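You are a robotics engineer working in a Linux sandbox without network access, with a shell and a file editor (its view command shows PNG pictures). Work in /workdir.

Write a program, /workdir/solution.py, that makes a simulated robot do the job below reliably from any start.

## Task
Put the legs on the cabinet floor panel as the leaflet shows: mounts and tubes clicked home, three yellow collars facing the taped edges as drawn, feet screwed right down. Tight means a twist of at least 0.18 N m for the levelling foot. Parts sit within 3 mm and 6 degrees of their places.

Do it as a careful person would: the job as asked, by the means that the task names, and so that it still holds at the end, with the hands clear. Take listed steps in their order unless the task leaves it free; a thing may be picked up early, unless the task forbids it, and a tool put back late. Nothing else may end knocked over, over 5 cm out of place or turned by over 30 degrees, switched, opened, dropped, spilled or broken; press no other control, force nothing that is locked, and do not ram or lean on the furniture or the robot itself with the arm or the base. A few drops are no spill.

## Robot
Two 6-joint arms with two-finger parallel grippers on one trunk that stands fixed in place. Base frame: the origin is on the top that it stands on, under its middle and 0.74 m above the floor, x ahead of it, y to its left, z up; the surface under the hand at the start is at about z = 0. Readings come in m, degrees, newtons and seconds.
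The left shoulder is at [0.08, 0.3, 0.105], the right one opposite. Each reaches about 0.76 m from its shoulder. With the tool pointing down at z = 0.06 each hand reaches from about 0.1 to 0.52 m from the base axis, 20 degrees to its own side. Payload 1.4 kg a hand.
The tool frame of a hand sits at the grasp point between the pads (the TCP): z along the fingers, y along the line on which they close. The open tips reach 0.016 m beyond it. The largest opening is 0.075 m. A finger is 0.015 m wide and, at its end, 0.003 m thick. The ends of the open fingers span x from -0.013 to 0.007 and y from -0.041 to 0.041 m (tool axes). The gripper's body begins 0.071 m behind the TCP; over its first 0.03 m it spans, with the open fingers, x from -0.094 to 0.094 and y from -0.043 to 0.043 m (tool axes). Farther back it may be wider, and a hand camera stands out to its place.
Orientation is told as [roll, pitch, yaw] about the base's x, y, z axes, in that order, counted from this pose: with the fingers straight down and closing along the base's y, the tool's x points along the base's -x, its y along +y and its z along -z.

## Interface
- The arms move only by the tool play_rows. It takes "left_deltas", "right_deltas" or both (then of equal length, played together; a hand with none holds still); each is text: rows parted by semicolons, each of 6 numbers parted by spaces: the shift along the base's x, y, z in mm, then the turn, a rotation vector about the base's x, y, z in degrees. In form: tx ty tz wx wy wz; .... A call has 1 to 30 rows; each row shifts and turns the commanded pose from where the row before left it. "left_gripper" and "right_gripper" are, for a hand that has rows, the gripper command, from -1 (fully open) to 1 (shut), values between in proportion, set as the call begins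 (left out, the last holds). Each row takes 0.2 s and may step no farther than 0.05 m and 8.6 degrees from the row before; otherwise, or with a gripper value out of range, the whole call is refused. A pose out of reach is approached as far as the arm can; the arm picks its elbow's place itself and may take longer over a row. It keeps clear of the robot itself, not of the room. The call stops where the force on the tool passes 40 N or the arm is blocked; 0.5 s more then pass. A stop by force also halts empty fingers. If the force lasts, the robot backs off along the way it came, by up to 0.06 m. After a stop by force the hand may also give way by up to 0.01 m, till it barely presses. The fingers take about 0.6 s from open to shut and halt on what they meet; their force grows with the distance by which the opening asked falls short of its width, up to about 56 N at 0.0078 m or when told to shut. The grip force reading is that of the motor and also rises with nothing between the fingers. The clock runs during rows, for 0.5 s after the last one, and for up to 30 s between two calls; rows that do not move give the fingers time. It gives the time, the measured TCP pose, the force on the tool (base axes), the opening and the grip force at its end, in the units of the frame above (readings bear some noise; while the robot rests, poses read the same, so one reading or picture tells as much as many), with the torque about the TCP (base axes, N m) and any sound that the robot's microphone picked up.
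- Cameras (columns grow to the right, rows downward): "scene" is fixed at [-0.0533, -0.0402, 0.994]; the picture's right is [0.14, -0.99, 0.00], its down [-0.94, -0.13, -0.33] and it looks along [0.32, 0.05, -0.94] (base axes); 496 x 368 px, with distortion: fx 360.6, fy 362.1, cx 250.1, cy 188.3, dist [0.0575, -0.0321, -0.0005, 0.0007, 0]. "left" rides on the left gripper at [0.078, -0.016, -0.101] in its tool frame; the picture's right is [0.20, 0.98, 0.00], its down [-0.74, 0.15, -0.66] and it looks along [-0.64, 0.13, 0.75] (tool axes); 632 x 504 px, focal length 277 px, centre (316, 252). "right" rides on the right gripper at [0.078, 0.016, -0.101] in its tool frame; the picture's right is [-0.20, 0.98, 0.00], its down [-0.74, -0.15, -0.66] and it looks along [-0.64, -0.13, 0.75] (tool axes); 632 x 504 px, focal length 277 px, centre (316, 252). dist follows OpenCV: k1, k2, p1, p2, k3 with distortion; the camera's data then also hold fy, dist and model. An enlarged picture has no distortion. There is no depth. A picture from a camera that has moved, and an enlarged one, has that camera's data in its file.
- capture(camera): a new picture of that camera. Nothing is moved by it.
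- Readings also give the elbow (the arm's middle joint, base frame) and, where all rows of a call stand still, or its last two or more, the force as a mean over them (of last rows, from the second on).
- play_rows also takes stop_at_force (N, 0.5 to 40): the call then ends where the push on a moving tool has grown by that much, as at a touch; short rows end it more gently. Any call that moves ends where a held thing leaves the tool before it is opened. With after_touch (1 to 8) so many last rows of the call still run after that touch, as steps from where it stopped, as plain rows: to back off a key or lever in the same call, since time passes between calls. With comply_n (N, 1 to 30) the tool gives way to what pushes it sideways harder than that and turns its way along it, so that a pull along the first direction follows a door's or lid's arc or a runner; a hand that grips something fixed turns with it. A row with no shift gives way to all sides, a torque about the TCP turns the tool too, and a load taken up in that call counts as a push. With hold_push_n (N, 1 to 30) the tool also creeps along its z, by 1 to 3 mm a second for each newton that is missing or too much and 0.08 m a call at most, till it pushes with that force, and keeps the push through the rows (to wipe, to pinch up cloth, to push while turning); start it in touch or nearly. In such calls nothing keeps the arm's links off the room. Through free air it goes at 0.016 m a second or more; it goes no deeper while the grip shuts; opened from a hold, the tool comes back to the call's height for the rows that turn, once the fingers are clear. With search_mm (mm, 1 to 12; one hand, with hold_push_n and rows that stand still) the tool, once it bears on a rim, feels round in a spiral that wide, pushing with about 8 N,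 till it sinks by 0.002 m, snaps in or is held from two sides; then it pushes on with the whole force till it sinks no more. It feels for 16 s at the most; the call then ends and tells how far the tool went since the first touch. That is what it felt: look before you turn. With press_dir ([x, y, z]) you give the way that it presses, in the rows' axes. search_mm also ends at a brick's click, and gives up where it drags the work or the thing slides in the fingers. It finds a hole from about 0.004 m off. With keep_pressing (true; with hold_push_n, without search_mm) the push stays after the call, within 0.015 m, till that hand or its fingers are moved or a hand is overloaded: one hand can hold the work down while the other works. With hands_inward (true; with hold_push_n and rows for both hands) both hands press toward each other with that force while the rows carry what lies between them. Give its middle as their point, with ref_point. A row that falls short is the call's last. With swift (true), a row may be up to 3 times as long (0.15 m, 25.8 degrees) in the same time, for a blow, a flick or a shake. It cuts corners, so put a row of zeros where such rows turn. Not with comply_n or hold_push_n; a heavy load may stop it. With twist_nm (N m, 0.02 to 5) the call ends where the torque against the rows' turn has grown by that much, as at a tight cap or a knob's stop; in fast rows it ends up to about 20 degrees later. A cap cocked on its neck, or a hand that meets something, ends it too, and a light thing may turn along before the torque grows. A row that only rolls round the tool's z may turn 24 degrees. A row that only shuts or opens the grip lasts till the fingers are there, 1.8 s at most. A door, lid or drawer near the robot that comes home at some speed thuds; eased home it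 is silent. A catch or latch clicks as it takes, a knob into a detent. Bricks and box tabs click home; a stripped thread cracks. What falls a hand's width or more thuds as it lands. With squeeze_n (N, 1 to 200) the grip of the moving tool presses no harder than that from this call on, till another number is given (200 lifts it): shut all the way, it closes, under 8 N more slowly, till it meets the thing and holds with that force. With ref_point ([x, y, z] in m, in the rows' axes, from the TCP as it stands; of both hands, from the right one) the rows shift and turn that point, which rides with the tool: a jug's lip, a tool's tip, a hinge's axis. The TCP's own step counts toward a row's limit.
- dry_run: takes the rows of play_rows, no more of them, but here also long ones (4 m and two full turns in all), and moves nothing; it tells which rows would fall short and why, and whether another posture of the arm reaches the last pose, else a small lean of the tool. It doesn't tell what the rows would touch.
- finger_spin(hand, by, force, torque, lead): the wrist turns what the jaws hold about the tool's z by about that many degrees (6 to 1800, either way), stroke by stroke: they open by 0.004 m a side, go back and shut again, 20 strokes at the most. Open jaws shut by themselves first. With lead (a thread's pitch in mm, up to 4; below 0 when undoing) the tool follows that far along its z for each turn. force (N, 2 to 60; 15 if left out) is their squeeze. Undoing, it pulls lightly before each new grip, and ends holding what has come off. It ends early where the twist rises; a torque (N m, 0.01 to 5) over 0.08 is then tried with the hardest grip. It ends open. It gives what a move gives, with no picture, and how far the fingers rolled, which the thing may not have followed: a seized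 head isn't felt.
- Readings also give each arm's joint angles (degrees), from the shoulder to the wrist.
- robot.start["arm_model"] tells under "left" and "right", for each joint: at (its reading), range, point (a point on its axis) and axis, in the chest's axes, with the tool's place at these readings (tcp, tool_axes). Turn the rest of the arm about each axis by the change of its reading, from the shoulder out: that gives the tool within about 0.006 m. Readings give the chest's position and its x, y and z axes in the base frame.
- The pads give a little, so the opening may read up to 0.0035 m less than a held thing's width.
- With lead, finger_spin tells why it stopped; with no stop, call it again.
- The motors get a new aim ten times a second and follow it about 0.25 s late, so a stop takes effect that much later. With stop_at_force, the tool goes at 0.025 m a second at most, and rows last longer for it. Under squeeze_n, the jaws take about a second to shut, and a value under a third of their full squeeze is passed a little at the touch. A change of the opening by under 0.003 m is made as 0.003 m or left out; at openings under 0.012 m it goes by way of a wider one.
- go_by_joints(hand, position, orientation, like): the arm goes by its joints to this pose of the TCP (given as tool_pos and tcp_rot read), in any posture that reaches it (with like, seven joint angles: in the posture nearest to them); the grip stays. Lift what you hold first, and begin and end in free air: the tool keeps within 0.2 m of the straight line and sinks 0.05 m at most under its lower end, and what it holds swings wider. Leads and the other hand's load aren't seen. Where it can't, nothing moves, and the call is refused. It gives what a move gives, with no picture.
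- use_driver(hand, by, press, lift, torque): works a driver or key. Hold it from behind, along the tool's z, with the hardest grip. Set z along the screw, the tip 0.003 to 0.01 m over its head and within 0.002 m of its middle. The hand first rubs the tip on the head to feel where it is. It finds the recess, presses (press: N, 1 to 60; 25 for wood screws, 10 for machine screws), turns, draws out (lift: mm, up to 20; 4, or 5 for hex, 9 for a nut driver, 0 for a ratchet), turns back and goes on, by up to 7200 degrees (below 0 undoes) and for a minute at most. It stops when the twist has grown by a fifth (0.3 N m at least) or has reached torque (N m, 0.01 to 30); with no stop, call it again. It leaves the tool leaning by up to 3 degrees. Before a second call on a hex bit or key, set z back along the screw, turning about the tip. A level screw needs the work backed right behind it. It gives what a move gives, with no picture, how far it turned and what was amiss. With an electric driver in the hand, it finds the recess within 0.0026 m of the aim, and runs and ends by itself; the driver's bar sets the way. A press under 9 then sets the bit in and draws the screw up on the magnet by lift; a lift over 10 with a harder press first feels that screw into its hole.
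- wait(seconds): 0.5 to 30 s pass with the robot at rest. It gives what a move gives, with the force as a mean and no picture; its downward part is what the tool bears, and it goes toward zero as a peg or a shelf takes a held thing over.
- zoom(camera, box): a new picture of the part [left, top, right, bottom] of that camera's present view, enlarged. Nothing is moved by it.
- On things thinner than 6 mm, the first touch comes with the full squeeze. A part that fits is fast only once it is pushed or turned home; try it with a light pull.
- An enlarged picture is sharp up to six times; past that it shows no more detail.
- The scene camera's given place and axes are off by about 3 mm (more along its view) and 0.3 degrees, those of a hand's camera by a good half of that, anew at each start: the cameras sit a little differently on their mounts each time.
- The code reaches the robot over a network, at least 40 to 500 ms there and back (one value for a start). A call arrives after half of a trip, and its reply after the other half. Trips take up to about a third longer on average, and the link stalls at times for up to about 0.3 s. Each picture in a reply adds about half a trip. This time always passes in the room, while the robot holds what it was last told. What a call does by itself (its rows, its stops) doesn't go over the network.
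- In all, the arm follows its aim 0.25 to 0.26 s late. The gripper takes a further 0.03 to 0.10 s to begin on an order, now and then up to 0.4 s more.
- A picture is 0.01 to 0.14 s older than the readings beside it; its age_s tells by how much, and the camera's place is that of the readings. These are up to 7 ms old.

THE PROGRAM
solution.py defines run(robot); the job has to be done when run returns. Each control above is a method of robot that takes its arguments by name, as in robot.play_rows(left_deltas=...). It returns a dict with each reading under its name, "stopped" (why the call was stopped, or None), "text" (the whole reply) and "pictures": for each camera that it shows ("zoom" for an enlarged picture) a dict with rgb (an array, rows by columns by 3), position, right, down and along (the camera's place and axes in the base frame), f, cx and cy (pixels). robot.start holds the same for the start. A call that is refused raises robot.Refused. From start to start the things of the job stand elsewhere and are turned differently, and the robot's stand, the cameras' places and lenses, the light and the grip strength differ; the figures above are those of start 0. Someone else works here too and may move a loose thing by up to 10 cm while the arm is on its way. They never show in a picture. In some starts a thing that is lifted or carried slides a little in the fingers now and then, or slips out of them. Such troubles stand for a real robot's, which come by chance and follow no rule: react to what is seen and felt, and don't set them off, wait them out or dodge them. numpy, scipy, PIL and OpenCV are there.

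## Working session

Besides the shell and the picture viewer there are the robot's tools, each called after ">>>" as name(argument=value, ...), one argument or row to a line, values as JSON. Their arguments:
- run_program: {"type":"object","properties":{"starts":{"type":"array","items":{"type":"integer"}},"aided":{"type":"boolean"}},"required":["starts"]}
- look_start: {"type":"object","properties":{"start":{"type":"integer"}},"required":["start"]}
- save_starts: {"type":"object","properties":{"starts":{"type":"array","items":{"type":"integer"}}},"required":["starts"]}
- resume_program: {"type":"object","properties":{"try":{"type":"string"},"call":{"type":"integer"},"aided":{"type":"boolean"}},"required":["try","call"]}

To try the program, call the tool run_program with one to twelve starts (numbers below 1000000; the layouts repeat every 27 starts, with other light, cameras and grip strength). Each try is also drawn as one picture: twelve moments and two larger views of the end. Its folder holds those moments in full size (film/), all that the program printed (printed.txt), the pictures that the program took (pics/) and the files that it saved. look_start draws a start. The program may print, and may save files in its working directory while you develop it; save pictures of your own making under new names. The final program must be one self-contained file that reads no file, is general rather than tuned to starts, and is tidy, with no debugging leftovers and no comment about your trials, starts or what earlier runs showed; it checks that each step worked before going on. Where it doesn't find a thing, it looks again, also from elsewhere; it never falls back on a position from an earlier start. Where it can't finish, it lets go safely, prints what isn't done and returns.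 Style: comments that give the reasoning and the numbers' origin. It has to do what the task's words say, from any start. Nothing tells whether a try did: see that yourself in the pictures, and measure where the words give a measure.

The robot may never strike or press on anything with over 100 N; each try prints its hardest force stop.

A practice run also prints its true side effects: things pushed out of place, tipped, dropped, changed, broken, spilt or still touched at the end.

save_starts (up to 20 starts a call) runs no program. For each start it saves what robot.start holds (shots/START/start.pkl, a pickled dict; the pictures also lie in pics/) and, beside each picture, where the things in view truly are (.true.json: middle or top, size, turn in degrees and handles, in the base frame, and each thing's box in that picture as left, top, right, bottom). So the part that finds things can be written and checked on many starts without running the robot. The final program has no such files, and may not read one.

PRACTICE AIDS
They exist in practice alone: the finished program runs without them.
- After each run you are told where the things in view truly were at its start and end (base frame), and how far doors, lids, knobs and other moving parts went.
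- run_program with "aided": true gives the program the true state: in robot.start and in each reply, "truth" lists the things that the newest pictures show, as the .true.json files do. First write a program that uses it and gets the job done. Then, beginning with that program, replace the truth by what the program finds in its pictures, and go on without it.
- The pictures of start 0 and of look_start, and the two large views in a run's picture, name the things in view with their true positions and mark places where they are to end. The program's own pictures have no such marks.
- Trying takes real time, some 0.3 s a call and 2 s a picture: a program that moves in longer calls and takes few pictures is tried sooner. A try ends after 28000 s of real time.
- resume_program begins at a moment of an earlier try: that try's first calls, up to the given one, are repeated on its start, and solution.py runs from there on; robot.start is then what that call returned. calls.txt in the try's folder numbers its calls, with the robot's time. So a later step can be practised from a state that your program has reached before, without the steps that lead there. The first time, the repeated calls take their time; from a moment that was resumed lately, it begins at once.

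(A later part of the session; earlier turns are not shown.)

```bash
            self.play(self.twists_through([q + per_newton * force for force in np.linspace(start, end, rows + 1)]) + [STILL])

        wound = 0.0
        while not done() and self.force[2] < 35 and wound < 55:
            more = np.clip((37 - self.force[2]) / 3, 1.5, 8)
            wind(wound, wound + more, 2)
            wound += more
            log('      press', round(wound), self.force, round(1000 * self.pose.p[2], 1), self.link.clicks)
        # It stays bearing a little: a pull would undo the catch.
        wind(wound, min(max(wound - self.force[2] + 4, 0), wound), 6)

    def orbit(self, point, degrees, drop=0.0, **options):
        """Turn the tool about the upright through a point; False if twist_nm ended it."""
        shares = np.linspace(0, 1, int(abs(degrees) / 7) + 2)
        postures = [self.kin.solve(self.pose.turned_about(point, about_z(degrees * share)).raised(-drop * share))
                    for share in shares]
        if min(map(self.kin.margin, postures)) < -1:
            raise Trouble("a turn is out of reach")
        return self.play(self.twists_through(postures) + [STILL], **options)

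    def azimuth(self, point):
        return heading(np.asarray(point) - self.kin.base)

    def own_clearance(self, q):
        """How far (m) a posture is from those at which the robot stops short of its own body.

        Dry runs show two limits: the camera near the upper arm, the gripper near the arm's stand."""
        tool, _, at = self.kin.forward(q)
        upper, lens = (at[2] - at[1]) / norm(at[2] - at[1]), tool(self.lens_place.p) - at[1]
        body = tool(BODY_EDGE) - self.kin.base
        return min(norm(lens - upper * max(lens @ upper, 0)), np.hypot(body[:, 0], body[:, 1]).min()) - 0.064

    def within_reach(self, pose, margin=4.0):
        """The posture for a pose, with as little extra lean away from the shoulder as it takes."""
        across = about_z(self.azimuth(pose.p))[:, 1]
        for extra in range(0, 61, 3):
            leaning = pose.turned_about(pose.p, rot(-across * np.radians(extra)))
            if self.kin.margin(self.kin.inverse(leaning)) > margin - 6:
                q = self.kin.solve(leaning)
                if self.kin.margin(q) > margin:
                    return q
        return None

    def between(self, start, end):
        """Postures from start to end, evenly by the joints, in steps of 5 degrees or 25 mm."""
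        distance = norm(self.kin.forward(start)[0].p - self.kin.forward(end)[0].p)
        count = int(max(np.degrees(np.abs(end - start).max()) / 5, distance / 0.025)) + 1
        return [start + (end - start) * (i + 1) / count for i in range(count)]

    def look(self, points=None):
        """A picture from the hand's camera, enlarged round the points if any are given."""
        def correct(pose):
            return self.fix * pose * self.kin.camera_seat()

        self.lens.pose = correct(self.read * self.lens_place)
        view = View(self.link.call("capture", camera=self.side)["pictures"][self.side] if points is None
                    else self.link.enlarged(self.side, self.lens, points, 0.4), correct)
        view.hidden = cover(view, self.hand(), 3)
        return view

    def hand(self):
        return [self.pose(solid) for solid in hand_solids(self.gap + 0.001)]

    def links(self):
        """Rough solids round the whole arm, which is 0.1 m thick at most, to mask it in pictures."""
        at = self.fix(self.kin.forward(self.q)[2])
        joints = [self.kin.base * [1, 1, 0], at[1], at[2], at[3], at[4], self.pose([-0.04, 0, -0.11]),
                  self.pose(self.lens_place.p)]
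        ball = lathe((30, -50), (55, -20), (55, 20), (30, 50))[::4]
        return [np.vstack([a + ball, b + ball]) for a, b in zip(joints, joints[1:])] + self.hand()
EOF
cat > dev/i_job.py <<'EOF'


TALLEST = 0.11    # a tube, with a little to spare
# Looks at the panel's holes: m back and aside from its middle, height, turn and lean. They
# spread as widely as the work on the panel does, so that the fitted errors hold there.
CALIBRATION_LOOKS = [(0.06, 0, 0.2, 0, 16), (0.08, 0.06, 0.17, -35, 10), (0.02, 0.09, 0.19, -55, 25), (0, 0, 0.22, 0, 25),
                     (0.03, -0.09, 0.19, 55, 25), (0.08, -0.06, 0.17, 35, 10), (0.12, 0, 0.15, 0, 0), (0.05, 0, 0.15, 0, 30)]
# Looks round the table: the TCP's azimuth (outward) and distance from the arm's stand, and the
# tool's turn. The second set is for when something is still missing.
SURVEY_LOOKS = [[(-60, 0.28, 0), (-30, 0.25, 75), (-10, 0.24, 0)],
                [(-45, 0.24, -70), (-35, 0.4, 0), (-5, 0.38, 0), (5, 0.25, 95), (5, 0.25, -90)]]
# Aims (mm, along and across the camera's view) for a part that is to drop in. The view is
# least sure along itself, and the chamfers take up a good millimetre.
AIMS = [(0, 0), (1.5, 0), (-1.5, 0), (0, 0), (0, 1.5), (0, -1.5), (3, 0), (-3, 0), (0, 0), (2, 2), (-2, -2), (2, -2), (-2, 2)]
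PITCH = 0.003     # of the foot's thread, which is right-handed and about three turns long


class Job:
    def __init__(self, robot):
        self.link = Link(robot)
        self.arms = [Arm(self.link, side, robot.start) for side in ("left", "right")]
        self.whole_scene, self.scene_fix = View(robot.start["pictures"]["scene"]), Pose()
        self.bench = Bench(flat_pose(0.32, 0.09, PANEL_TOP))
        self.bench.clutter += TALLEST
        self.failed_grasps = []
        self.tight = set()

    # Getting about

    def travel(self, arm, goal, gap=None):
        """Go up, across and down to a pose; the fingers take the gap on the way across."""
        points, lowest = hand_points(arm, max(arm.gap, gap or 0)), 0.17    # an empty hand passes over everything
        if arm.part:
            points, lowest = np.vstack([points, arm.hold(np.vstack(SHAPES[arm.part.kind])[::3])]), min(arm.pose.p[2], goal.p[2])
        route = self.bench.route(arm, goal, points, self.bench.posts(arm.part), lowest)
        if route is None:
            raise Trouble("there is no clear way")
        rise, across, fall = route
        arm.follow(rise)
        arm.follow(across, gap)
        if fall:
            arm.settle(arm.kin.true_pose(across[-1]), 0.004)
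            arm.follow(fall)

    def park(self, arm):
        """Up and to its own side, but not beyond the mat, where other things stand."""
        pose = tool_pose((0.27, 0.33 * arm.outward, 0.23), 8 * arm.outward, 22)
        if norm(arm.pose.p - pose.p) > 0.04:
            self.travel(arm, pose)

    def take_turn(self, arm):
        for other in self.arms:
            if other is not arm:
                self.park(other)

    # Looking

    def scene(self, points):
        view = View(self.link.enlarged("scene", self.whole_scene, points, 0.17), lambda pose: self.scene_fix * pose)
        view.hidden = cover(view, [solid for arm in self.arms for solid in arm.links()], 3)
        return view

    def look(self, arm, points=None):
        view = arm.look(points)
        view.hidden |= cover(view, [solid for other in self.arms if other is not arm for solid in other.links()], 3)
        return view

    def find_panel(self):
        """The panel as the scene camera first shows it fixes the frame that all else is measured in."""
        for reach in (0.21, 0.3, 0.4):
            guess = self.bench.panel
            panel = panel_in(self.scene(guess(reach / 0.133 * PANEL_SHAPE)), guess)
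            if panel is not None:
                view = self.scene(panel(PANEL_SHAPE))
                panel = vote_for_panel(view, panel, 0.02, np.arange(-3, 3.1, 0.5))
                match = panel and match_holes(view, panel, 0.02)
                if match:
                    self.bench.panel, self.scene_fix = panel, match[0] * view.given.inv()
                    return
        raise Trouble("the panel isn't to be seen")

    def find_panel_again(self):
        """Look for the panel, with all that is fitted to it, up to 0.12 m from where it was."""
        panel, pieces = self.bench.panel, self.bench.pieces()
        view = self.scene(panel(2 * PANEL_SHAPE))
        steps = np.arange(-0.12, 0.121, 0.006)
        twists = np.array([[x, y, 0, 0, 0, turn] for x in steps for y in steps for turn in np.radians(range(-30, 31, 3))])
        outlines = visible_outlines(view, pieces, panel, np.zeros_like(view.hidden))
        score = np.concatenate([sweep_outline(outlines, panel, some, 0.005) for some in np.array_split(twists, 20)])
        for start in (panel, panel.nudged(twists[score.argmax()])):
            freedom = freedom_about(start, start, (2, 2, 0.01), (0.01, 0.01, 1))
            pose, share, _ = fit_outline([view], pieces, start, freedom, (), (0, 1, 5), 0.0006)
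            log('   panel again', pose.p * 1000, round(pose.yaw, 1), round(share, 2))
            if share > 0.55:
                self.bench.panel = flat_pose(*pose.p[:2], PANEL_TOP, pose.yaw)
                return

    def calibrate(self, arm):
        """Learn an arm's errors from pictures of the panel's holes; returns those pictures."""
        panel, taken, shots = self.bench.panel, [], []
        azimuth = arm.azimuth(panel.p)
        farther = 0.6 * max(norm((panel.p - arm.kin.base)[:2]) - 0.42, 0)

        def add_shot(view, q, direction, reach):
            view.pose = arm.kin.correction(q, direction) * view.given * arm.kin.camera_seat()
            match = match_holes(view, panel, reach)
            if match:
                shots.append((q, direction, view.given, *match))

        for back, aside, height, turn, lean in CALIBRATION_LOOKS:
            point = panel.p + about_z(azimuth) @ [-back - farther, aside, height - PANEL_TOP]
            arm.follow(arm.between(arm.posture(), arm.within_reach(tool_pose(point, azimuth + turn, lean))))
            taken.append((self.look(arm), arm.q, arm.direction))
            add_shot(*taken[-1], 0.06)
            if len(shots) == 1:
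                arm.kin.calibrate(shots)
                arm.note(arm.reply)
        # With the errors roughly known, the holes are found in the pictures that failed at first.
        for _ in range(2):
            if shots:
                misfits = arm.kin.calibrate(shots)
            shots.clear()
            for shot in taken:
                add_shot(*shot, 0.03)
        if len(shots) < 4:
            raise Trouble(f"the {arm.side} camera doesn't make out the holes")
        arm.note(arm.reply)
        log('cal', arm.side, misfits, arm.kin.errors[22:25] * 1000)
        save('shots' + arm.side, None, shots=[(q, d, g.p, g.R, s.p, s.R, w) for q, d, g, s, w in shots])
        return [view for view, _, _ in taken]

    def survey(self, views=()):
        """Find the loose parts and map what else is on the table."""
        bench, views = self.bench, list(views)
        wanted = [kind for kind in HANDLING for _ in bench.open_legs(kind)]
        halves = {arm: bench.panel(prism(rectangle(-260, 280, -40 * arm.outward, 420 * arm.outward), 0, 50)) for arm in self.arms}
        for looks in SURVEY_LOOKS:
            for arm in self.arms:
                self.take_turn(arm)
                views.append(self.scene(halves[arm]))
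                for azimuth, distance, turn in looks:
                    point = arm.kin.base * [1, 1, 0] + about_z(azimuth * arm.outward) @ [distance, 0, 0.19]
                    self.travel(arm, tool_pose(point, (azimuth + turn) * arm.outward, 0), FULL_GAP)
                    views.append(self.look(arm))
                    if (azimuth, distance, turn) == looks[0]:    # the arm now hides other things
                        views.append(self.scene(halves[arm]))
            fitted = solids_of(bench.fitted_parts())
            bench.loose = find_parts(views, wanted, bench.panel, fitted)
            log('survey', len(bench.loose), len(wanted), [(p.kind[0], *np.round(p.pose.p * 1000).astype(int).tolist()) for p in bench.loose])
            if len(bench.loose) == len(wanted):
                break
        save_all('survey', views)
        bench.clutter = clutter_heights(views, solids_of(bench.loose) + [bench.panel(PANEL_SHAPE)])

    def sight_panel(self, arm, leg):
        """The panel's pose as this hand sees it near a leg, and the picture.

        What is left of the arm's errors goes into this pose, and so cancels in the next short move."""
        bench, view = self.bench, self.look(arm)
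        others = solids_of(bench.loose)
        for spread in (2.0, 5.0):
            freedom = freedom_about(bench.panel, bench.seat("mount", leg), (spread, spread, 1), (0.15, 0.15, 0.4 * spread))
            pose, share, length = fit_outline([view], bench.pieces(), bench.panel, freedom, others, (0, 1, 5), 0.0003)
            log('   panel', round(share, 2), round(length, 2), 1000 * (pose(LEG_PLACES[leg]) - bench.panel(LEG_PLACES[leg])), round(pose.yaw - bench.panel.yaw, 2))
            save('panel', view, fits=[(solids, pose) for _, solids in bench.pieces()])
            if share > 0.5 and length > 0.15:
                bench.panel = flat_pose(*pose.p[:2], PANEL_TOP, pose.yaw)
                return pose, view
        raise Trouble("the panel isn't where it was")

    def sight_held(self, arm):
        """Measure how the part lies in the fingers; it may have slid."""
        part = arm.part
        view = self.look(arm, np.vstack(part.solids()))
        # Against a background of its own colour a part has no edge.
        alike = solids_of(other for other in self.bench.fitted_parts() + self.bench.loose
                          if other is not part and COLOURS[other.kind] == COLOURS[part.kind])
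        fits = []
        for spread in (1.5, 4.5):
            freedom = freedom_about(part.pose, arm.pose, (spread, 1.2, spread), (0.7, 1.7 * spread, 0))
            freedom[5] = np.r_[0, 0, 0, part.pose.R[:, 2] * np.radians(3)]
            fits.append(fit_outline([view], part.pieces(), part.pose, freedom, alike, (0, 1, 2, 4)))
            if fits[-1][1] > 0.75:
                break
        pose, share, length = max(fits, key=lambda fit: fit[1])
        log('   held', round(share, 2), round(length, 2), 1000 * (pose.p - part.pose.p) @ arm.pose.R, np.degrees(part.pose.twist_to(pose)[3:]) @ arm.pose.R, 'y', round(1000 * (arm.pose.inv() * pose)([0, 0, HANDLING[part.kind].grasp])[1], 2))
        save('held', view, fits=[(SHAPES[part.kind], pose)])
        if share < 0.4:
            raise Trouble(f"the {part.kind} can't be made out in the fingers")
        part.pose, arm.hold = pose, arm.pose.inv() * pose

    def sight_loose(self, arm, part):
        """Measure a part from close by, and see that the others are still in their places."""
        bench, view = self.bench, self.look(arm)
        everything = bench.loose + bench.fitted_parts()
        others = solids_of(other for other in everything if other is not part)
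        freedom = freedom_about(part.pose, part.pose, (3.5, 3.5, 1.5), (0.3, 0.3, 5))
        pose, share, length = fit_outline([view], part.pieces(), part.pose, freedom, others, (0, 1, 5), 0.0002)
        log('   loose', round(share, 2), round(length, 2), 1000 * (pose.p - part.pose.p), round(pose.yaw - part.pose.yaw, 1))
        save('loose', view, fits=[(SHAPES[part.kind], pose)])
        if share < 0.45 or length < 0.05 or is_gone(view, Part(part.kind, pose), others):
            raise Trouble(f"a {part.kind} isn't where it was")
        part.pose = pose
        for picture in (view, self.scene(np.array([other.pose.p for other in everything] + list(bench.panel(PANEL_SHAPE))))):
            for other in bench.loose:
                if other is not part and is_gone(picture, other, solids_of(rest for rest in everything if rest is not other)):
                    save('gone', picture, fits=[(SHAPES[other.kind], other.pose)])
                    raise Trouble(f"a {other.kind} isn't where it was")

    # Handling

    def pick(self, arm, part, grasp):
        handling = HANDLING[part.kind]
        self.travel(arm, (part.pose * grasp).raised(HOVER), handling.opening)
        for _ in range(3):
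            arm.settle((part.pose * grasp).raised(HOVER), 0.003)
            before = part.pose
            self.sight_loose(arm, part)
            if norm(part.pose.p - before.p) < 0.006:
                break
        target = part.pose * grasp
        self.failed_grasps.append((arm, target))
        arm.settle(target.raised(HOVER - 0.008), 0.0015)
        arm.line(target, 0.008)
        arm.settle(target, 0.0012, 3)
        # The fingers centre it between them.
        hold = arm.pose.inv() * part.pose
        arm.grip(0)
        log('   grip', arm.gap, arm.force, 1000 * arm.pose.twist_to(target)[:3])
        if abs(arm.gap - handling.width) > 0.004:
            raise Trouble(f"the fingers missed a {part.kind}")
        self.failed_grasps.pop()
        arm.part, arm.hold = part, hold.shifted([0, -hold(grasp.p)[1], 0])

    def let_go(self, arm):
        opening, arm.part = HANDLING[arm.part.kind].opening, None
        arm.grip(opening)

    def set_down(self, arm, pose):
        """Stand the held part on the table or the panel."""
        part = arm.part
        self.travel(arm, (pose * arm.hold.inv()).raised(0.025))
        self.sight_held(arm)
        arm.settle((pose * arm.hold.inv()).raised(0.004), 0.0015)
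        arm.sink(0.008)
        self.let_go(arm)
        part.pose = flat_pose(*part.pose.p[:2], pose.p[2], part.pose.yaw)

    def insert(self, arm, leg, goal):
        """Lower the held part into its place until it bears; returns how high (m) it stands above home."""
        part, place = arm.part, self.bench.panel.inv() * goal
        entry = HANDLING[part.kind].entry
        self.travel(arm, (goal * arm.hold.inv()).raised(entry + 0.02))
        for attempt, aim in enumerate(AIMS):
            if aim == (0, 0):
                arm.settle((goal * arm.hold.inv()).raised(entry + 0.012), 0.002)
                self.sight_held(arm)
                goal = self.sight_panel(arm, leg)[0] * place
            aside = about_z(heading(arm.pose.R[:, 1]) - 90) @ np.r_[aim, 0] / 1000
            arm.settle((goal * arm.hold.inv()).shifted(aside).raised(entry + 0.003), 0.0008, 5)
            log('   aim', aim, 1000 * (part.pose.p - goal.p))
            sunk = arm.sink(entry + 0.003)
            height = part.pose.p[2] - goal.p[2]
            log('   sunk', round(1000 * sunk), 1000 * (part.pose.p - goal.p), arm.force)
            if height < entry - max(0.0045, 0.3 * entry):
                return height
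            arm.shift(sunk)
        raise Trouble(f"a {part.kind} doesn't go in")

    def fit(self, arm, leg, goal):
        """Bring the held part home; a foot is only set on its thread."""
        part, bench = arm.part, self.bench
        place = bench.panel.inv() * goal
        height = self.insert(arm, leg, goal)
        if part.kind in ("mount", "tube"):
            clicks = self.link.clicks + 1 + max(self.clicks_due() - self.link.clicks, 0)
            arm.press(part.pose.p, lambda: self.link.clicks >= clicks)
        elif part.kind == "collar" and height > 0.002:
            arm.press(part.pose.p, lambda: arm.force[2] > 8)
        log('   home', round(1000 * (part.pose.p - goal.p)[2], 1), arm.force, self.link.clicks)
        self.let_go(arm)
        bench.loose.remove(part)
        bench.fitted[leg][part.kind] = place.raised(height if part.kind == "foot" else 0)

    def clicks_due(self):
        return sum(kind in parts for parts in self.bench.fitted for kind in ("mount", "tube"))

    def stance_at(self, kind, leg, spread=0):
        """The best arm and tool pose for a fitted part, with room to turn by spread degrees both ways."""
        seat = self.bench.seat(kind, leg)
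        costs = self.bench.stances(self.arms, kind, seat, 0.03, self.bench.posts(but_leg=leg),
                                   HANDLING[kind].turns if kind == "collar" else range(0, 360, 10))
        costs = np.max([np.roll(costs, turn // 10, axis=2) for turn in range(-spread, spread + 1, 10)], axis=0)
        costs += np.array([0.3 * (norm(arm.pose.p - seat.p) > 0.2) for arm in self.arms])[:, None, None]
        if np.isinf(costs.min()):
            raise Trouble(f"a {kind} is out of reach")
        a, b, k = np.unravel_index(costs.argmin(), costs.shape)
        log('   stance', self.arms[a].side, LEANS[b], 10 * k, round(costs.min(), 1))
        self.take_turn(self.arms[a])
        return self.arms[a], grasp_on(kind, 10 * k, LEANS[b])

    def sight_fitted(self, arm, kind, leg):
        """Measure a fitted part's height and turn on its leg; returns the panel's pose as this hand sees it."""
        panel, view = self.sight_panel(arm, leg)
        part = Part(kind, panel * self.bench.fitted[leg][kind])
        others = solids_of(Part(name, panel * pose) for other, parts in enumerate(self.bench.fitted)
                           for name, pose in parts.items() if COLOURS[name] == COLOURS[kind] and (name, other) != (kind, leg))
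        freedom = freedom_about(part.pose, part.pose, (0.4, 0.4, 4), (0.3, 0.3, 7))
        pose, share, length = fit_outline([view], part.pieces(), part.pose, freedom, others, (2, 5), 0.0002)
        log('   fitted', kind, round(share, 2), round(length, 2), 1000 * ((panel.inv() * pose).p - (self.bench.panel.inv() * self.bench.seat(kind, leg)).p), round((panel.inv() * pose).yaw, 1))
        save('fitted', view, fits=[(SHAPES[kind], pose)])
        if share > 0.35:
            self.bench.fitted[leg][kind] = panel.inv() * pose
        return panel

    def screw(self, leg):
        """Screw a foot down by strokes round its axis, and tighten it."""
        bench, handling = self.bench, HANDLING["foot"]
        arm, grasp = self.stance_at("foot", leg, STROKE)
        home = bench.panel.inv() * bench.seat("foot", leg)
        self.travel(arm, (bench.panel * home * grasp).raised(0.035), handling.opening)
        for stroke in range(24):
            if stroke % 4 == 0:
                panel = self.sight_fitted(arm, "foot", leg)
            foot = bench.fitted[leg]["foot"]
            seat = panel * home
            start = seat.raised(np.clip(foot.p[2] - home.p[2], 0.002, 0.008)) * flat_pose(0, 0, 0, STROKE) * grasp
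            if stroke == 0:
                arm.settle((seat * grasp).raised(0.03), 0.002)
                arm.line((seat * grasp).raised(0.008), 0.008)
            arm.orbit(seat.p, wrap(start.yaw - arm.pose.yaw), arm.pose.p[2] - start.p[2])
            arm.settle(start, 0.001, 3)
            # A light grip and a slight push: 4 N sideways up here would lever the mount out of its catch.
            arm.grip(0, 14)
            if abs(arm.gap - handling.width) > 0.004:
                raise Trouble("the fingers missed a foot")
            arm.shift(-0.004)
            drop = PITCH * 2 * STROKE / 360
            free = arm.orbit(seat.p, -2 * STROKE, drop, twist_nm=0.2)
            log('   stroke', stroke, free, arm.force, arm.torque, 1000 * (arm.pose.p - seat.p), self.link.clicks)
            tight = not free and self.tighten(arm, seat.p)
            arm.grip(handling.opening)
            bench.fitted[leg]["foot"] = foot.raised(-min(drop, max(foot.p[2] - home.p[2], 0)))
            if tight:
                self.sight_fitted(arm, "foot", leg)
                self.tight.add(leg)
                return
        raise Trouble("a foot doesn't get tight")

    def tighten(self, arm, axis):
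        """Turn on to twice the 0.18 N m asked for, as the reading is 0.1 unsure; the panel slips from 0.6."""
        arm.grip(0, 25)
        for _ in range(7):
            arm.orbit(axis, -3)
            log('      tighten', arm.torque, arm.force, round(arm.pose.yaw, 1))
            if arm.torque[2] > 0.36:
                return True
        return False

    def press_leg(self, leg):
        """Press on top of a leg with the fingertips, for a catch that hasn't taken."""
        kind = [kind for kind in ("mount", "tube", "foot") if kind in self.bench.fitted[leg]][-1]
        arm, grasp = self.stance_at(kind, leg)
        place = self.bench.fitted[leg][kind].p
        top = Pose(place + [0, 0, HEIGHTS[kind]]) * Pose(-0.013 * grasp.R[:, 2] + [0, 0, 0.003], grasp.R)
        gap = {"mount": 0.038, "tube": 0.029, "foot": 0.02}[kind]    # the tips then stand on its wall
        self.travel(arm, (self.bench.panel * top).raised(0.015), gap)
        panel = self.sight_panel(arm, leg)[0]
        arm.settle((panel * top).raised(0.005))
        arm.sink(0.008)
        arm.press(panel(place), lambda: self.link.clicks >= self.clicks_due())

    def secure(self, first):
        """Press legs until as many catches have been heard to take as there are."""
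        for leg in sorted(range(4), key=lambda leg: leg != first):
            if self.link.clicks < self.clicks_due() and self.bench.fitted[leg]:
                self.press_leg(leg)
        self.link.clicks = self.clicks_due()

    # The job

    def has_failed(self, arm, pose):
        return any(arm is tried and norm(pose.p - where.p) < 0.012 and norm(pose.twist_to(where)[3:]) < 0.25
                   for tried, where in self.failed_grasps)

    def advance(self, kind):
        """Do the next piece of work on the parts of a kind; False if there is none."""
        for leg, parts in enumerate(self.bench.fitted):
            if "foot" in parts and leg not in self.tight:
                self.screw(leg)
                self.secure(leg)
                return True
        if not self.bench.open_legs(kind):
            return False
        move = self.bench.next_move(self.arms, kind, self.has_failed)
        if move is None:
            raise Trouble(f"there is no {kind} within reach")
        log('MOVE', kind, move.leg, move.arm.side, round(move.cost, 1), 1000 * move.part.pose.p, 'lean', round(np.degrees(np.arccos(-move.grasp.R[2, 2]))), 't', move.arm.reply['time'])
        self.take_turn(move.arm)
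        self.pick(move.arm, move.part, move.grasp)
        if move.leg is None:
            self.set_down(move.arm, move.goal)
        else:
            self.fit(move.arm, move.leg, move.goal)
            self.secure(move.leg)
        return True

    def put_back(self, arm):
        """Stand the held part wherever that is easiest."""
        part, bench = arm.part, self.bench
        points, posts = hand_points(arm, HANDLING[part.kind].opening), bench.posts(part)
        poses = [flat_pose(*place, yaw) for place in bench.resting_places(part) if place[2] < 0.02 for yaw in range(0, 360, 15)]
        costs = [bench.stance_cost(arm, pose * arm.hold.inv(), 0.025, points, posts) for pose in poses]
        self.set_down(arm, poses[int(np.argmin(costs))])

    def recover(self):
        """Free the hands and look the table over again."""
        for arm in self.arms:
            arm.play([STILL] * 3)
            if arm.part and arm.gap < HANDLING[arm.part.kind].width - 0.012:
                arm.part = None
            if not arm.part and arm.pose.p[2] < 0.2:
                arm.grip(min(arm.gap + 0.012, FULL_GAP))
            self.park(arm)
        self.find_panel_again()
        for arm in self.arms:
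            if arm.part:
                self.put_back(arm)
        self.survey()

    def prepare(self):
        for arm in self.arms:    # the hands start low among the parts
            arm.line(tool_pose(arm.pose.p + [-0.03, 0, 0.06], 0, 15))
            self.park(arm)
        self.find_panel()
        views = []
        for arm in self.arms:
            self.take_turn(arm)
            views += self.calibrate(arm)
        self.survey(views)

    def work(self):
        troubles = 0
        for kind in HANDLING:
            busy, shaken = True, False
            while busy:
                checkpoint(self)
                try:
                    if shaken:
                        self.recover()
                    busy, shaken = self.advance(kind), False
                except Trouble as trouble:
                    print(f"Looking again: {trouble}.")
                    log('TROUBLE', trouble)
                    troubles, shaken = troubles + 1, True
                    if troubles > 6:
                        return
        for arm in self.arms:
            self.park(arm)


def run(robot):
    job = Job(robot)
    job.prepare()
    job.work()
EOF
cat > dev/x_dev.py <<'EOF'


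import pickle,time,traceback,copy
LOG=open('log.txt','w')
np.set_printoptions(precision=2,suppress=True,linewidth=250)
def log(*a): print(*[round(float(x),4) if isinstance(x,np.floating) else x for x in a],file=LOG,flush=True)
SAVED=[]; CALLS=[0]; POINTS=[]; RESUME=None
def save(name,view,fits=(),**k):
    name=f'{CALLS[0]}{name}'
    if view is None: SAVED.append(dict(name=name,**k)); return
    SAVED.append(dict(name=name,jpg=cv2.imencode('.png',view.rgb)[1],hid=cv2.imencode('.png',view.hidden)[1],f=view.f,cx=view.centre[0],cy=view.centre[1],p=view.pose.p,R=view.pose.R,gp=view.given.p,gR=view.given.R,fits=[(s,P.p,P.R) for s,P in fits],**k))
def save_all(name,views):
    for i,v in enumerate(views): save(f'{name}{i}',v)
def plain(x):
    if isinstance(x,(Pose,Part,Bench,Kinematics,Arm,View,Job,Link)): return ('@',type(x).__name__,{k:plain(v) for k,v in vars(x).items() if k not in('robot','link','failed_grasps','reply','shades','masks')})
    if isinstance(x,list): return [plain(v) for v in x]
    if isinstance(x,dict): return {k:plain(v) for k,v in x.items()}
    return copy.copy(x)
def unplain(x):
    if isinstance(x,tuple) and len(x)==3 and isinstance(x[0],str) and x[0]=='@':
        o=object.__new__(globals()[x[1]]); vars(o).update({k:unplain(v) for k,v in x[2].items()}); return o
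    if isinstance(x,list): return [unplain(v) for v in x]
    if isinstance(x,dict): return {k:unplain(v) for k,v in x.items()}
    return x
def checkpoint(job):
    log('@',CALLS[0],'cpu',round(time.process_time()),'real',round(time.time()-T0)); s=plain(job); s[2]['whole_scene'][2]['rgb']=None
    for a in s[2]['arms']: a[2]['lens'][2]['rgb']=None; a[2]['lens'][2]['hidden']=None
    s[2]['bench'][2]['clutter']=s[2]['bench'][2]['clutter'].astype(np.float16)
    POINTS.append((CALLS[0],s,job.link.clicks)); pickle.dump(POINTS,open('points.pkl','wb'))
class Counting:
    def __init__(s,r): s.r=r; s.start=r.start; s.Refused=r.Refused
    def __getattr__(s,n):
        def f(**k):
            r=getattr(s.r,n)(**k); CALLS[0]+=1
            for key in r:
                if key=='stopped' and r[key] or not(key.startswith(('left_','right_','chest')) or key in('stopped','text','time','pictures','truth','arm_model') or 'joints allow' in key or 'times; it' in key or 'stopped in row' in key): log('   !',CALLS[0],key[:150],':',str(r[key])[:200])
            return r
        return f
T0=time.time(); plain_run=run
def run(robot):
    robot=Counting(robot)
    try:
        if RESUME is None: return plain_run(robot)
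        n,s,clicks=[p for p in pickle.load(open(f'/workdir/runs/{RESUME[0]}/points.pkl','rb')) if p[0]==RESUME[1]][-1]
        job=unplain(s); job.link=Link(robot); job.link.clicks=clicks; job.failed_grasps=[]; CALLS[0]=n
        for a in job.arms: a.link=job.link; a.note(robot.wait(seconds=.5))
        resumed(job)
    except Exception: log(traceback.format_exc())
    finally: pickle.dump(SAVED,open('views.pkl','wb')); log('end',CALLS[0],'cpu',round(time.process_time()),'real',round(time.time()-T0))
def resumed(job): job.work()
EOF
python3 - <<'EOF'
s=open('/workdir/lv.py').read()
s=s.replace("        v=View(dict(","        if 'f' not in s: out[s['name']]=s; continue\n        v=View(dict(")
s=s.replace("v.meta=s; out[s['name']]=v","v.meta=s; out[s['name']]=v\n        if 'hid' in s: v.hidden=cv2.imdecode(s['hid'],0)")
s=s.replace("    if flip: im=","""    for solids,p,R in v.meta.get('fits',()):
        P=Pose(p,R)
        for u in v.project(P(outline(v,solids,P)[0])): cv2.circle(im,(int(u[0]*8),int(u[1]*8)),5,(0,0,255) if v.hidden[int(u[1]),int(u[0])]==0 else (255,120,0),-1,cv2.LINE_AA,3)
    if flip: im=""")
a=s.index('if __name__')
s=s[:a]+'''def log(*a): pass
def save(*a,**k): pass
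if __name__=="__main__":
    V=load(sorted(glob.glob('/workdir/runs/'+sys.argv[1]+'*'))[-1]); pat=sys.argv[4] if len(sys.argv)>4 else ''
    mont([bgr(v,flip=v.rgb.shape[0]>400) for n,v in V.items() if isinstance(v,View) and re.search(pat,n)],'v/a.png',int(sys.argv[2]),float(sys.argv[3]))
'''
open('/workdir/lv.py','w').write(s)
s=open('/workdir/t2.py').read()
s=s.replace("Arm(r,s,[])","Arm(None,s,r.start)").replace("b.route(a,goal,pts,b.posts(m.part))","b.route(a,goal,pts,b.posts(m.part),.03)")
open('/workdir/t2.py','w').write(s)
EOF
mv dev/e10.py dev/e11.py dev/x_arm.py old/; sh bx.sh; python3 -m pyflakes solution.py 2>&1 | head; python3 t2.py 0
```

```text
python3.13: No module named pyflakes
0 16 m2L0:0.1[65] m1L0:0.1[16] m3L0:0.4[21] m0L15:0.8[80]
```

```bash
cd /workdir && wc -l dev/*.py && cat dev/a_geom.py dev/b_kin.py
```

```text
  130 dev/a_geom.py
  131 dev/b_kin.py
   77 dev/c_holes.py
  185 dev/d_fit.py
   35 dev/e_parts.py
  223 dev/f_arm.py
  184 dev/g_survey.py
  219 dev/h_plan.py
  465 dev/i_job.py
   50 dev/x_dev.py
 1699 total
import collections
import itertools
import re

import cv2
import numpy as np
from scipy.optimize import least_squares
from scipy.spatial.transform import Rotation

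UP = np.array([0.0, 0.0, 1.0])
TOOL_DOWN = np.diag([-1.0, 1.0, -1.0])    # tool axes at roll = pitch = yaw = 0


def rot(vector):
    """Rotation matrix of a rotation vector (radians)."""
    return cv2.Rodrigues(np.asarray(vector, float))[0]


def rotvec(matrix):
    return Rotation.from_matrix(matrix).as_rotvec()


def about_z(degrees):
    return rot([0.0, 0.0, np.radians(degrees)])


def wrap(degrees, period=360.0):
    return (degrees + period / 2) % period - period / 2


def heading(vector):
    return np.degrees(np.arctan2(vector[1], vector[0]))


def norm(vector):
    return float(np.linalg.norm(vector))


def angle_about(axis, a, b):
    """The turn (radians) about the axis from direction a to direction b."""
    across = [axis[1] * a[2] - axis[2] * a[1], axis[2] * a[0] - axis[0] * a[2], axis[0] * a[1] - axis[1] * a[0]]
    return np.arctan2(b @ across, a @ b - (a @ axis) * (b @ axis))


class Pose:
    """A rigid frame: origin p and axes R (as columns)."""

    def __init__(self, p=(0, 0, 0), R=None):
        self.p = np.array(p, float)
        self.R = np.eye(3) if R is None else np.array(R, float)

    def __mul__(self, other):
        return Pose(self.p + self.R @ other.p, self.R @ other.R)

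    def __call__(self, points):
        return np.asarray(points, float) @ self.R.T + self.p

    def inv(self):
        return Pose(-self.R.T @ self.p, self.R.T)

    def shifted(self, shift):
        return Pose(self.p + shift, self.R)

    def raised(self, height):
        return Pose(self.p + height * UP, self.R)

    def nudged(self, twist):
        """Shifted by twist[:3] and turned about its own origin by twist[3:], both in base axes."""
        return Pose(self.p + twist[:3], rot(twist[3:]) @ self.R)

    def twist_to(self, other):
        return np.r_[other.p - self.p, rotvec(other.R @ self.R.T)]

    def turned_about(self, point, turn):
        return Pose(point + turn @ (self.p - point), turn @ self.R)

    @property
    def yaw(self):
        return heading(self.R[:, 0])

    @property
    def tilt(self):
        return np.degrees(np.arccos(np.clip(self.R[2, 2], -1, 1)))


def flat_pose(x, y, z, yaw=0.0):
    return Pose((x, y, z), about_z(yaw))


def tool_pose(point, azimuth, lean):
    """Fingers leaning from straight down toward the azimuth; the pads stay upright."""
    return Pose(point, about_z(azimuth) @ rot([0.0, -np.radians(lean), 0.0]) @ TOOL_DOWN)


class View:
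    """A picture without distortion, with the camera's corrected pose (right, down, along)."""

    def __init__(self, picture, correct=lambda pose: pose):
        self.rgb = np.ascontiguousarray(picture["rgb"])
        self.f = float(picture["f"])
        self.centre = np.array([picture["cx"], picture["cy"]], float)
        axes = np.array([picture["right"], picture["down"], picture["along"]], float).T
        self.given = Pose(picture["position"], Rotation.from_matrix(axes).as_matrix())
        self.pose = correct(self.given)
        self.size = np.array(self.rgb.shape[1::-1])
        self.shades, self.masks = {}, {}
        self.hidden = np.zeros(self.rgb.shape[:2], np.uint8)    # 1 where the robot is in the way

    def project(self, points, pose=None):
        pose = pose or self.pose
        local = (np.asarray(points, float) - pose.p) @ pose.R
        return local[..., :2] / np.maximum(local[..., 2:], 1e-3) * self.f + self.centre

    def depth(self, points):
        return (points - self.pose.p) @ self.pose.R[:, 2]

    def scale(self, point):
        """Pixels a metre at a point; nothing of interest is nearer than the fingertips."""
        return self.f / max(self.depth(point), 0.12)

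    def rays(self, pixels):
        flat = (np.asarray(pixels, float) - self.centre) / self.f
        return np.concatenate([flat, np.ones(flat.shape[:-1] + (1,))], -1) @ self.pose.R.T

    def on_plane(self, pixels, z):
        rays = self.rays(pixels)
        return self.pose.p + rays * (z - self.pose.p[2]) / np.minimum(rays[..., 2:], -1e-3)

    def inside(self, pixels, border=2):
        return np.all((pixels > border) & (pixels < self.size - 1 - border), axis=-1)


JOINTS = [0, 1, 3, 4, 5, 6]    # the third of the seven readings is a joint that this arm lacks


class Kinematics:
    """The nominal arm of robot.start["arm_model"] and its errors, learnt from pictures."""

    # Errors: 6 joint offsets, 4 sags (rad per N m, joints 2 to 5), 6 backlashes, the arm's
    # stand (shift, tilt) and the camera's seat (shift, turn). Means and spreads are those of
    # hand-camera measurements of this arm; the seat's are the ones that the manual gives.
    ERROR_MEAN = np.r_[np.zeros(6), np.radians([0.04, 0.08, 0.24, 0.28]),
                       np.radians([-0.13, -0.01, -0.01, 0, -0.06, -0.04]),
                       0, 0, 0, 0, np.radians(-0.9), 0, np.zeros(6)]
    ERROR_SPREAD = np.r_[np.radians([1.0, 0.7, 0.7, 2.0, 2.0, 3.0]), np.radians([0.03, 0.06, 0.08, 0.2]),
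                         np.radians([0.03] * 6), 0.02, 0.012, 0.005, np.radians([0.4, 0.4, 0.6]),
                         [0.0017] * 3, np.radians([0.17] * 3)]

    def __init__(self, model, chest):
        self.q0 = np.radians(model["at"])[JOINTS]
        self.limits = np.radians(model["range"])[JOINTS]
        self.points = np.array(model["point"])[JOINTS] + chest
        self.axes = np.array(model["axis"])[JOINTS]
        self.axes /= np.linalg.norm(self.axes, axis=1)[:, None]
        axes = Rotation.from_matrix(np.array(model["tool_axes"]).T).as_matrix()
        self.home = Pose(np.array(model["tcp"]) + chest, axes)
        self.base = self.points[0]
        self.cross = self.points[5] + self.axes[5] * ((self.points[4] - self.points[5]) @ self.axes[5])
        self.errors = self.ERROR_MEAN.copy()

    def forward(self, q):
        """The tool's pose, and each joint's axis and a point on it."""
        R, t = np.eye(3), np.zeros(3)
        axes, points = np.empty((6, 3)), np.empty((6, 3))
        for i in range(6):
            axes[i], points[i] = R @ self.axes[i], R @ self.points[i] + t
            R = R @ rot(self.axes[i] * (q[i] - self.q0[i]))
            t = points[i] - R @ self.points[i]
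        return Pose(R @ self.home.p + t, R @ self.home.R), axes, points

    def inverse(self, pose):
        """Joint angles for a pose as the motors read it (elbow up), or None.

        Joints 2 to 4 are parallel, and the last two axes meet in the arm's plane."""
        (spin, pitch, _, _, swing, roll), (_, shoulder, elbow, wrist, _, _) = self.axes, self.points
        target = (pose * self.home.inv())(self.cross)
        d1 = angle_about(spin, self.cross - self.base, target - self.base)
        back = rot(-spin * d1)
        turn = back @ pose.R @ self.home.R.T
        d234 = angle_about(pitch, roll, turn @ roll)
        tipped = rot(pitch * d234)
        d5 = angle_about(swing, roll, tipped.T @ turn @ roll)
        d6 = angle_about(roll, swing, rot(-swing * d5) @ tipped.T @ turn @ swing)
        span = self.base + back @ (target - self.base) - tipped @ (self.cross - wrist) - shoulder
        upper, fore = elbow - shoulder, wrist - elbow
        cosine = (span @ span - upper @ upper - fore @ fore) / (2 * norm(upper) * norm(fore))
        if abs(cosine) > 1:
            return None
        d3 = np.arccos(cosine) - angle_about(pitch, upper, fore)
        d2 = angle_about(pitch, upper + rot(pitch * d3) @ fore, span)
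        return self.q0 + wrap(np.array([d1, d2, d3, d234 - d2 - d3, d5, d6]), 2 * np.pi)

    def jacobian(self, q):
        tool, axes, points = self.forward(q)
        return np.vstack([np.cross(axes, tool.p - points).T, axes.T])

    def margin(self, q):
        """Degrees to the nearest joint limit."""
        if q is None:
            return -np.inf
        return np.degrees(min((q - self.limits[:, 0]).min(), (self.limits[:, 1] - q).min()))

    def gravity_torques(self, q):
        """From rough link masses (kg); only the shape matters, the sag factors are fitted."""
        tool, axes, at = self.forward(q)
        centres = np.array([(at[1] + at[2]) / 2, (at[2] + at[3]) / 2, (at[3] + at[4]) / 2, at[5],
                            tool.p - 0.11 * tool.R[:, 2]])
        weights = 9.81 * np.array([1.4, 1.0, 0.45, 0.4, 0.6])
        torques = np.zeros(6)
        for i in range(1, 6):
            moment = weights[i - 1:] @ (centres[i - 1:] - at[i])
            torques[i] = axes[i, 1] * moment[0] - axes[i, 0] * moment[1]
        return torques

    def correction(self, q, direction, errors=None, torques=None):
        """The motion that takes the tool from where it is read to where it is."""
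        e = self.errors if errors is None else errors
        torques = self.gravity_torques(q) if torques is None else torques
        bend = e[:6] + e[10:16] * direction
        bend[1:5] += e[6:10] * torques[1:5]
        stand = Pose().turned_about(self.base, rot(e[19:22])).shifted(e[16:19])
        return stand * self.forward(q + bend)[0] * self.forward(q)[0].inv()

    def camera_seat(self, errors=None):
        e = self.errors if errors is None else errors
        return Pose(e[22:25], rot(e[25:28]))

    def solve(self, pose):
        """Joint readings at which the tool truly has this pose, or None."""
        q = self.inverse(pose)
        for _ in range(2):
            if q is not None:
                q = self.inverse(self.correction(q, 0.0).inv() * pose)
        return q

    def true_pose(self, q):
        return self.correction(q, 0.0) * self.forward(q)[0]

    def calibrate(self, shots):
        """Fit the errors to shots: (q, direction, given camera pose, seen pose, its weights).

        Returns each shot's misfit in standard deviations."""
        torques = [self.gravity_torques(shot[0]) for shot in shots]

        def misfit(x):
            e = self.ERROR_MEAN + x * self.ERROR_SPREAD
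            seat = self.camera_seat(e)
            return np.concatenate([weights @ seen.twist_to(self.correction(q, direction, e, torque) * given * seat)
                                   for (q, direction, given, seen, weights), torque in zip(shots, torques)])

        x, trust = (self.errors - self.ERROR_MEAN) / self.ERROR_SPREAD, np.ones(6 * len(shots))
        for _ in range(3):
            misses = misfit(x)
            rows = np.array([misfit(x + 0.01 * unit) - misses for unit in np.eye(len(x))]).T / 0.01
            for _ in range(4):    # a shot that disagrees with the others loses its weight
                step = np.linalg.solve(rows.T * trust @ rows + np.eye(len(x)), -rows.T * trust @ misses - x)
                sizes = np.sqrt(((misses + rows @ step).reshape(-1, 6) ** 2).mean(axis=1))
                trust = np.repeat(1 / (1 + (sizes / 2) ** 2), 6)
            x = x + step
        self.errors = self.ERROR_MEAN + x * self.ERROR_SPREAD
        return sizes
```

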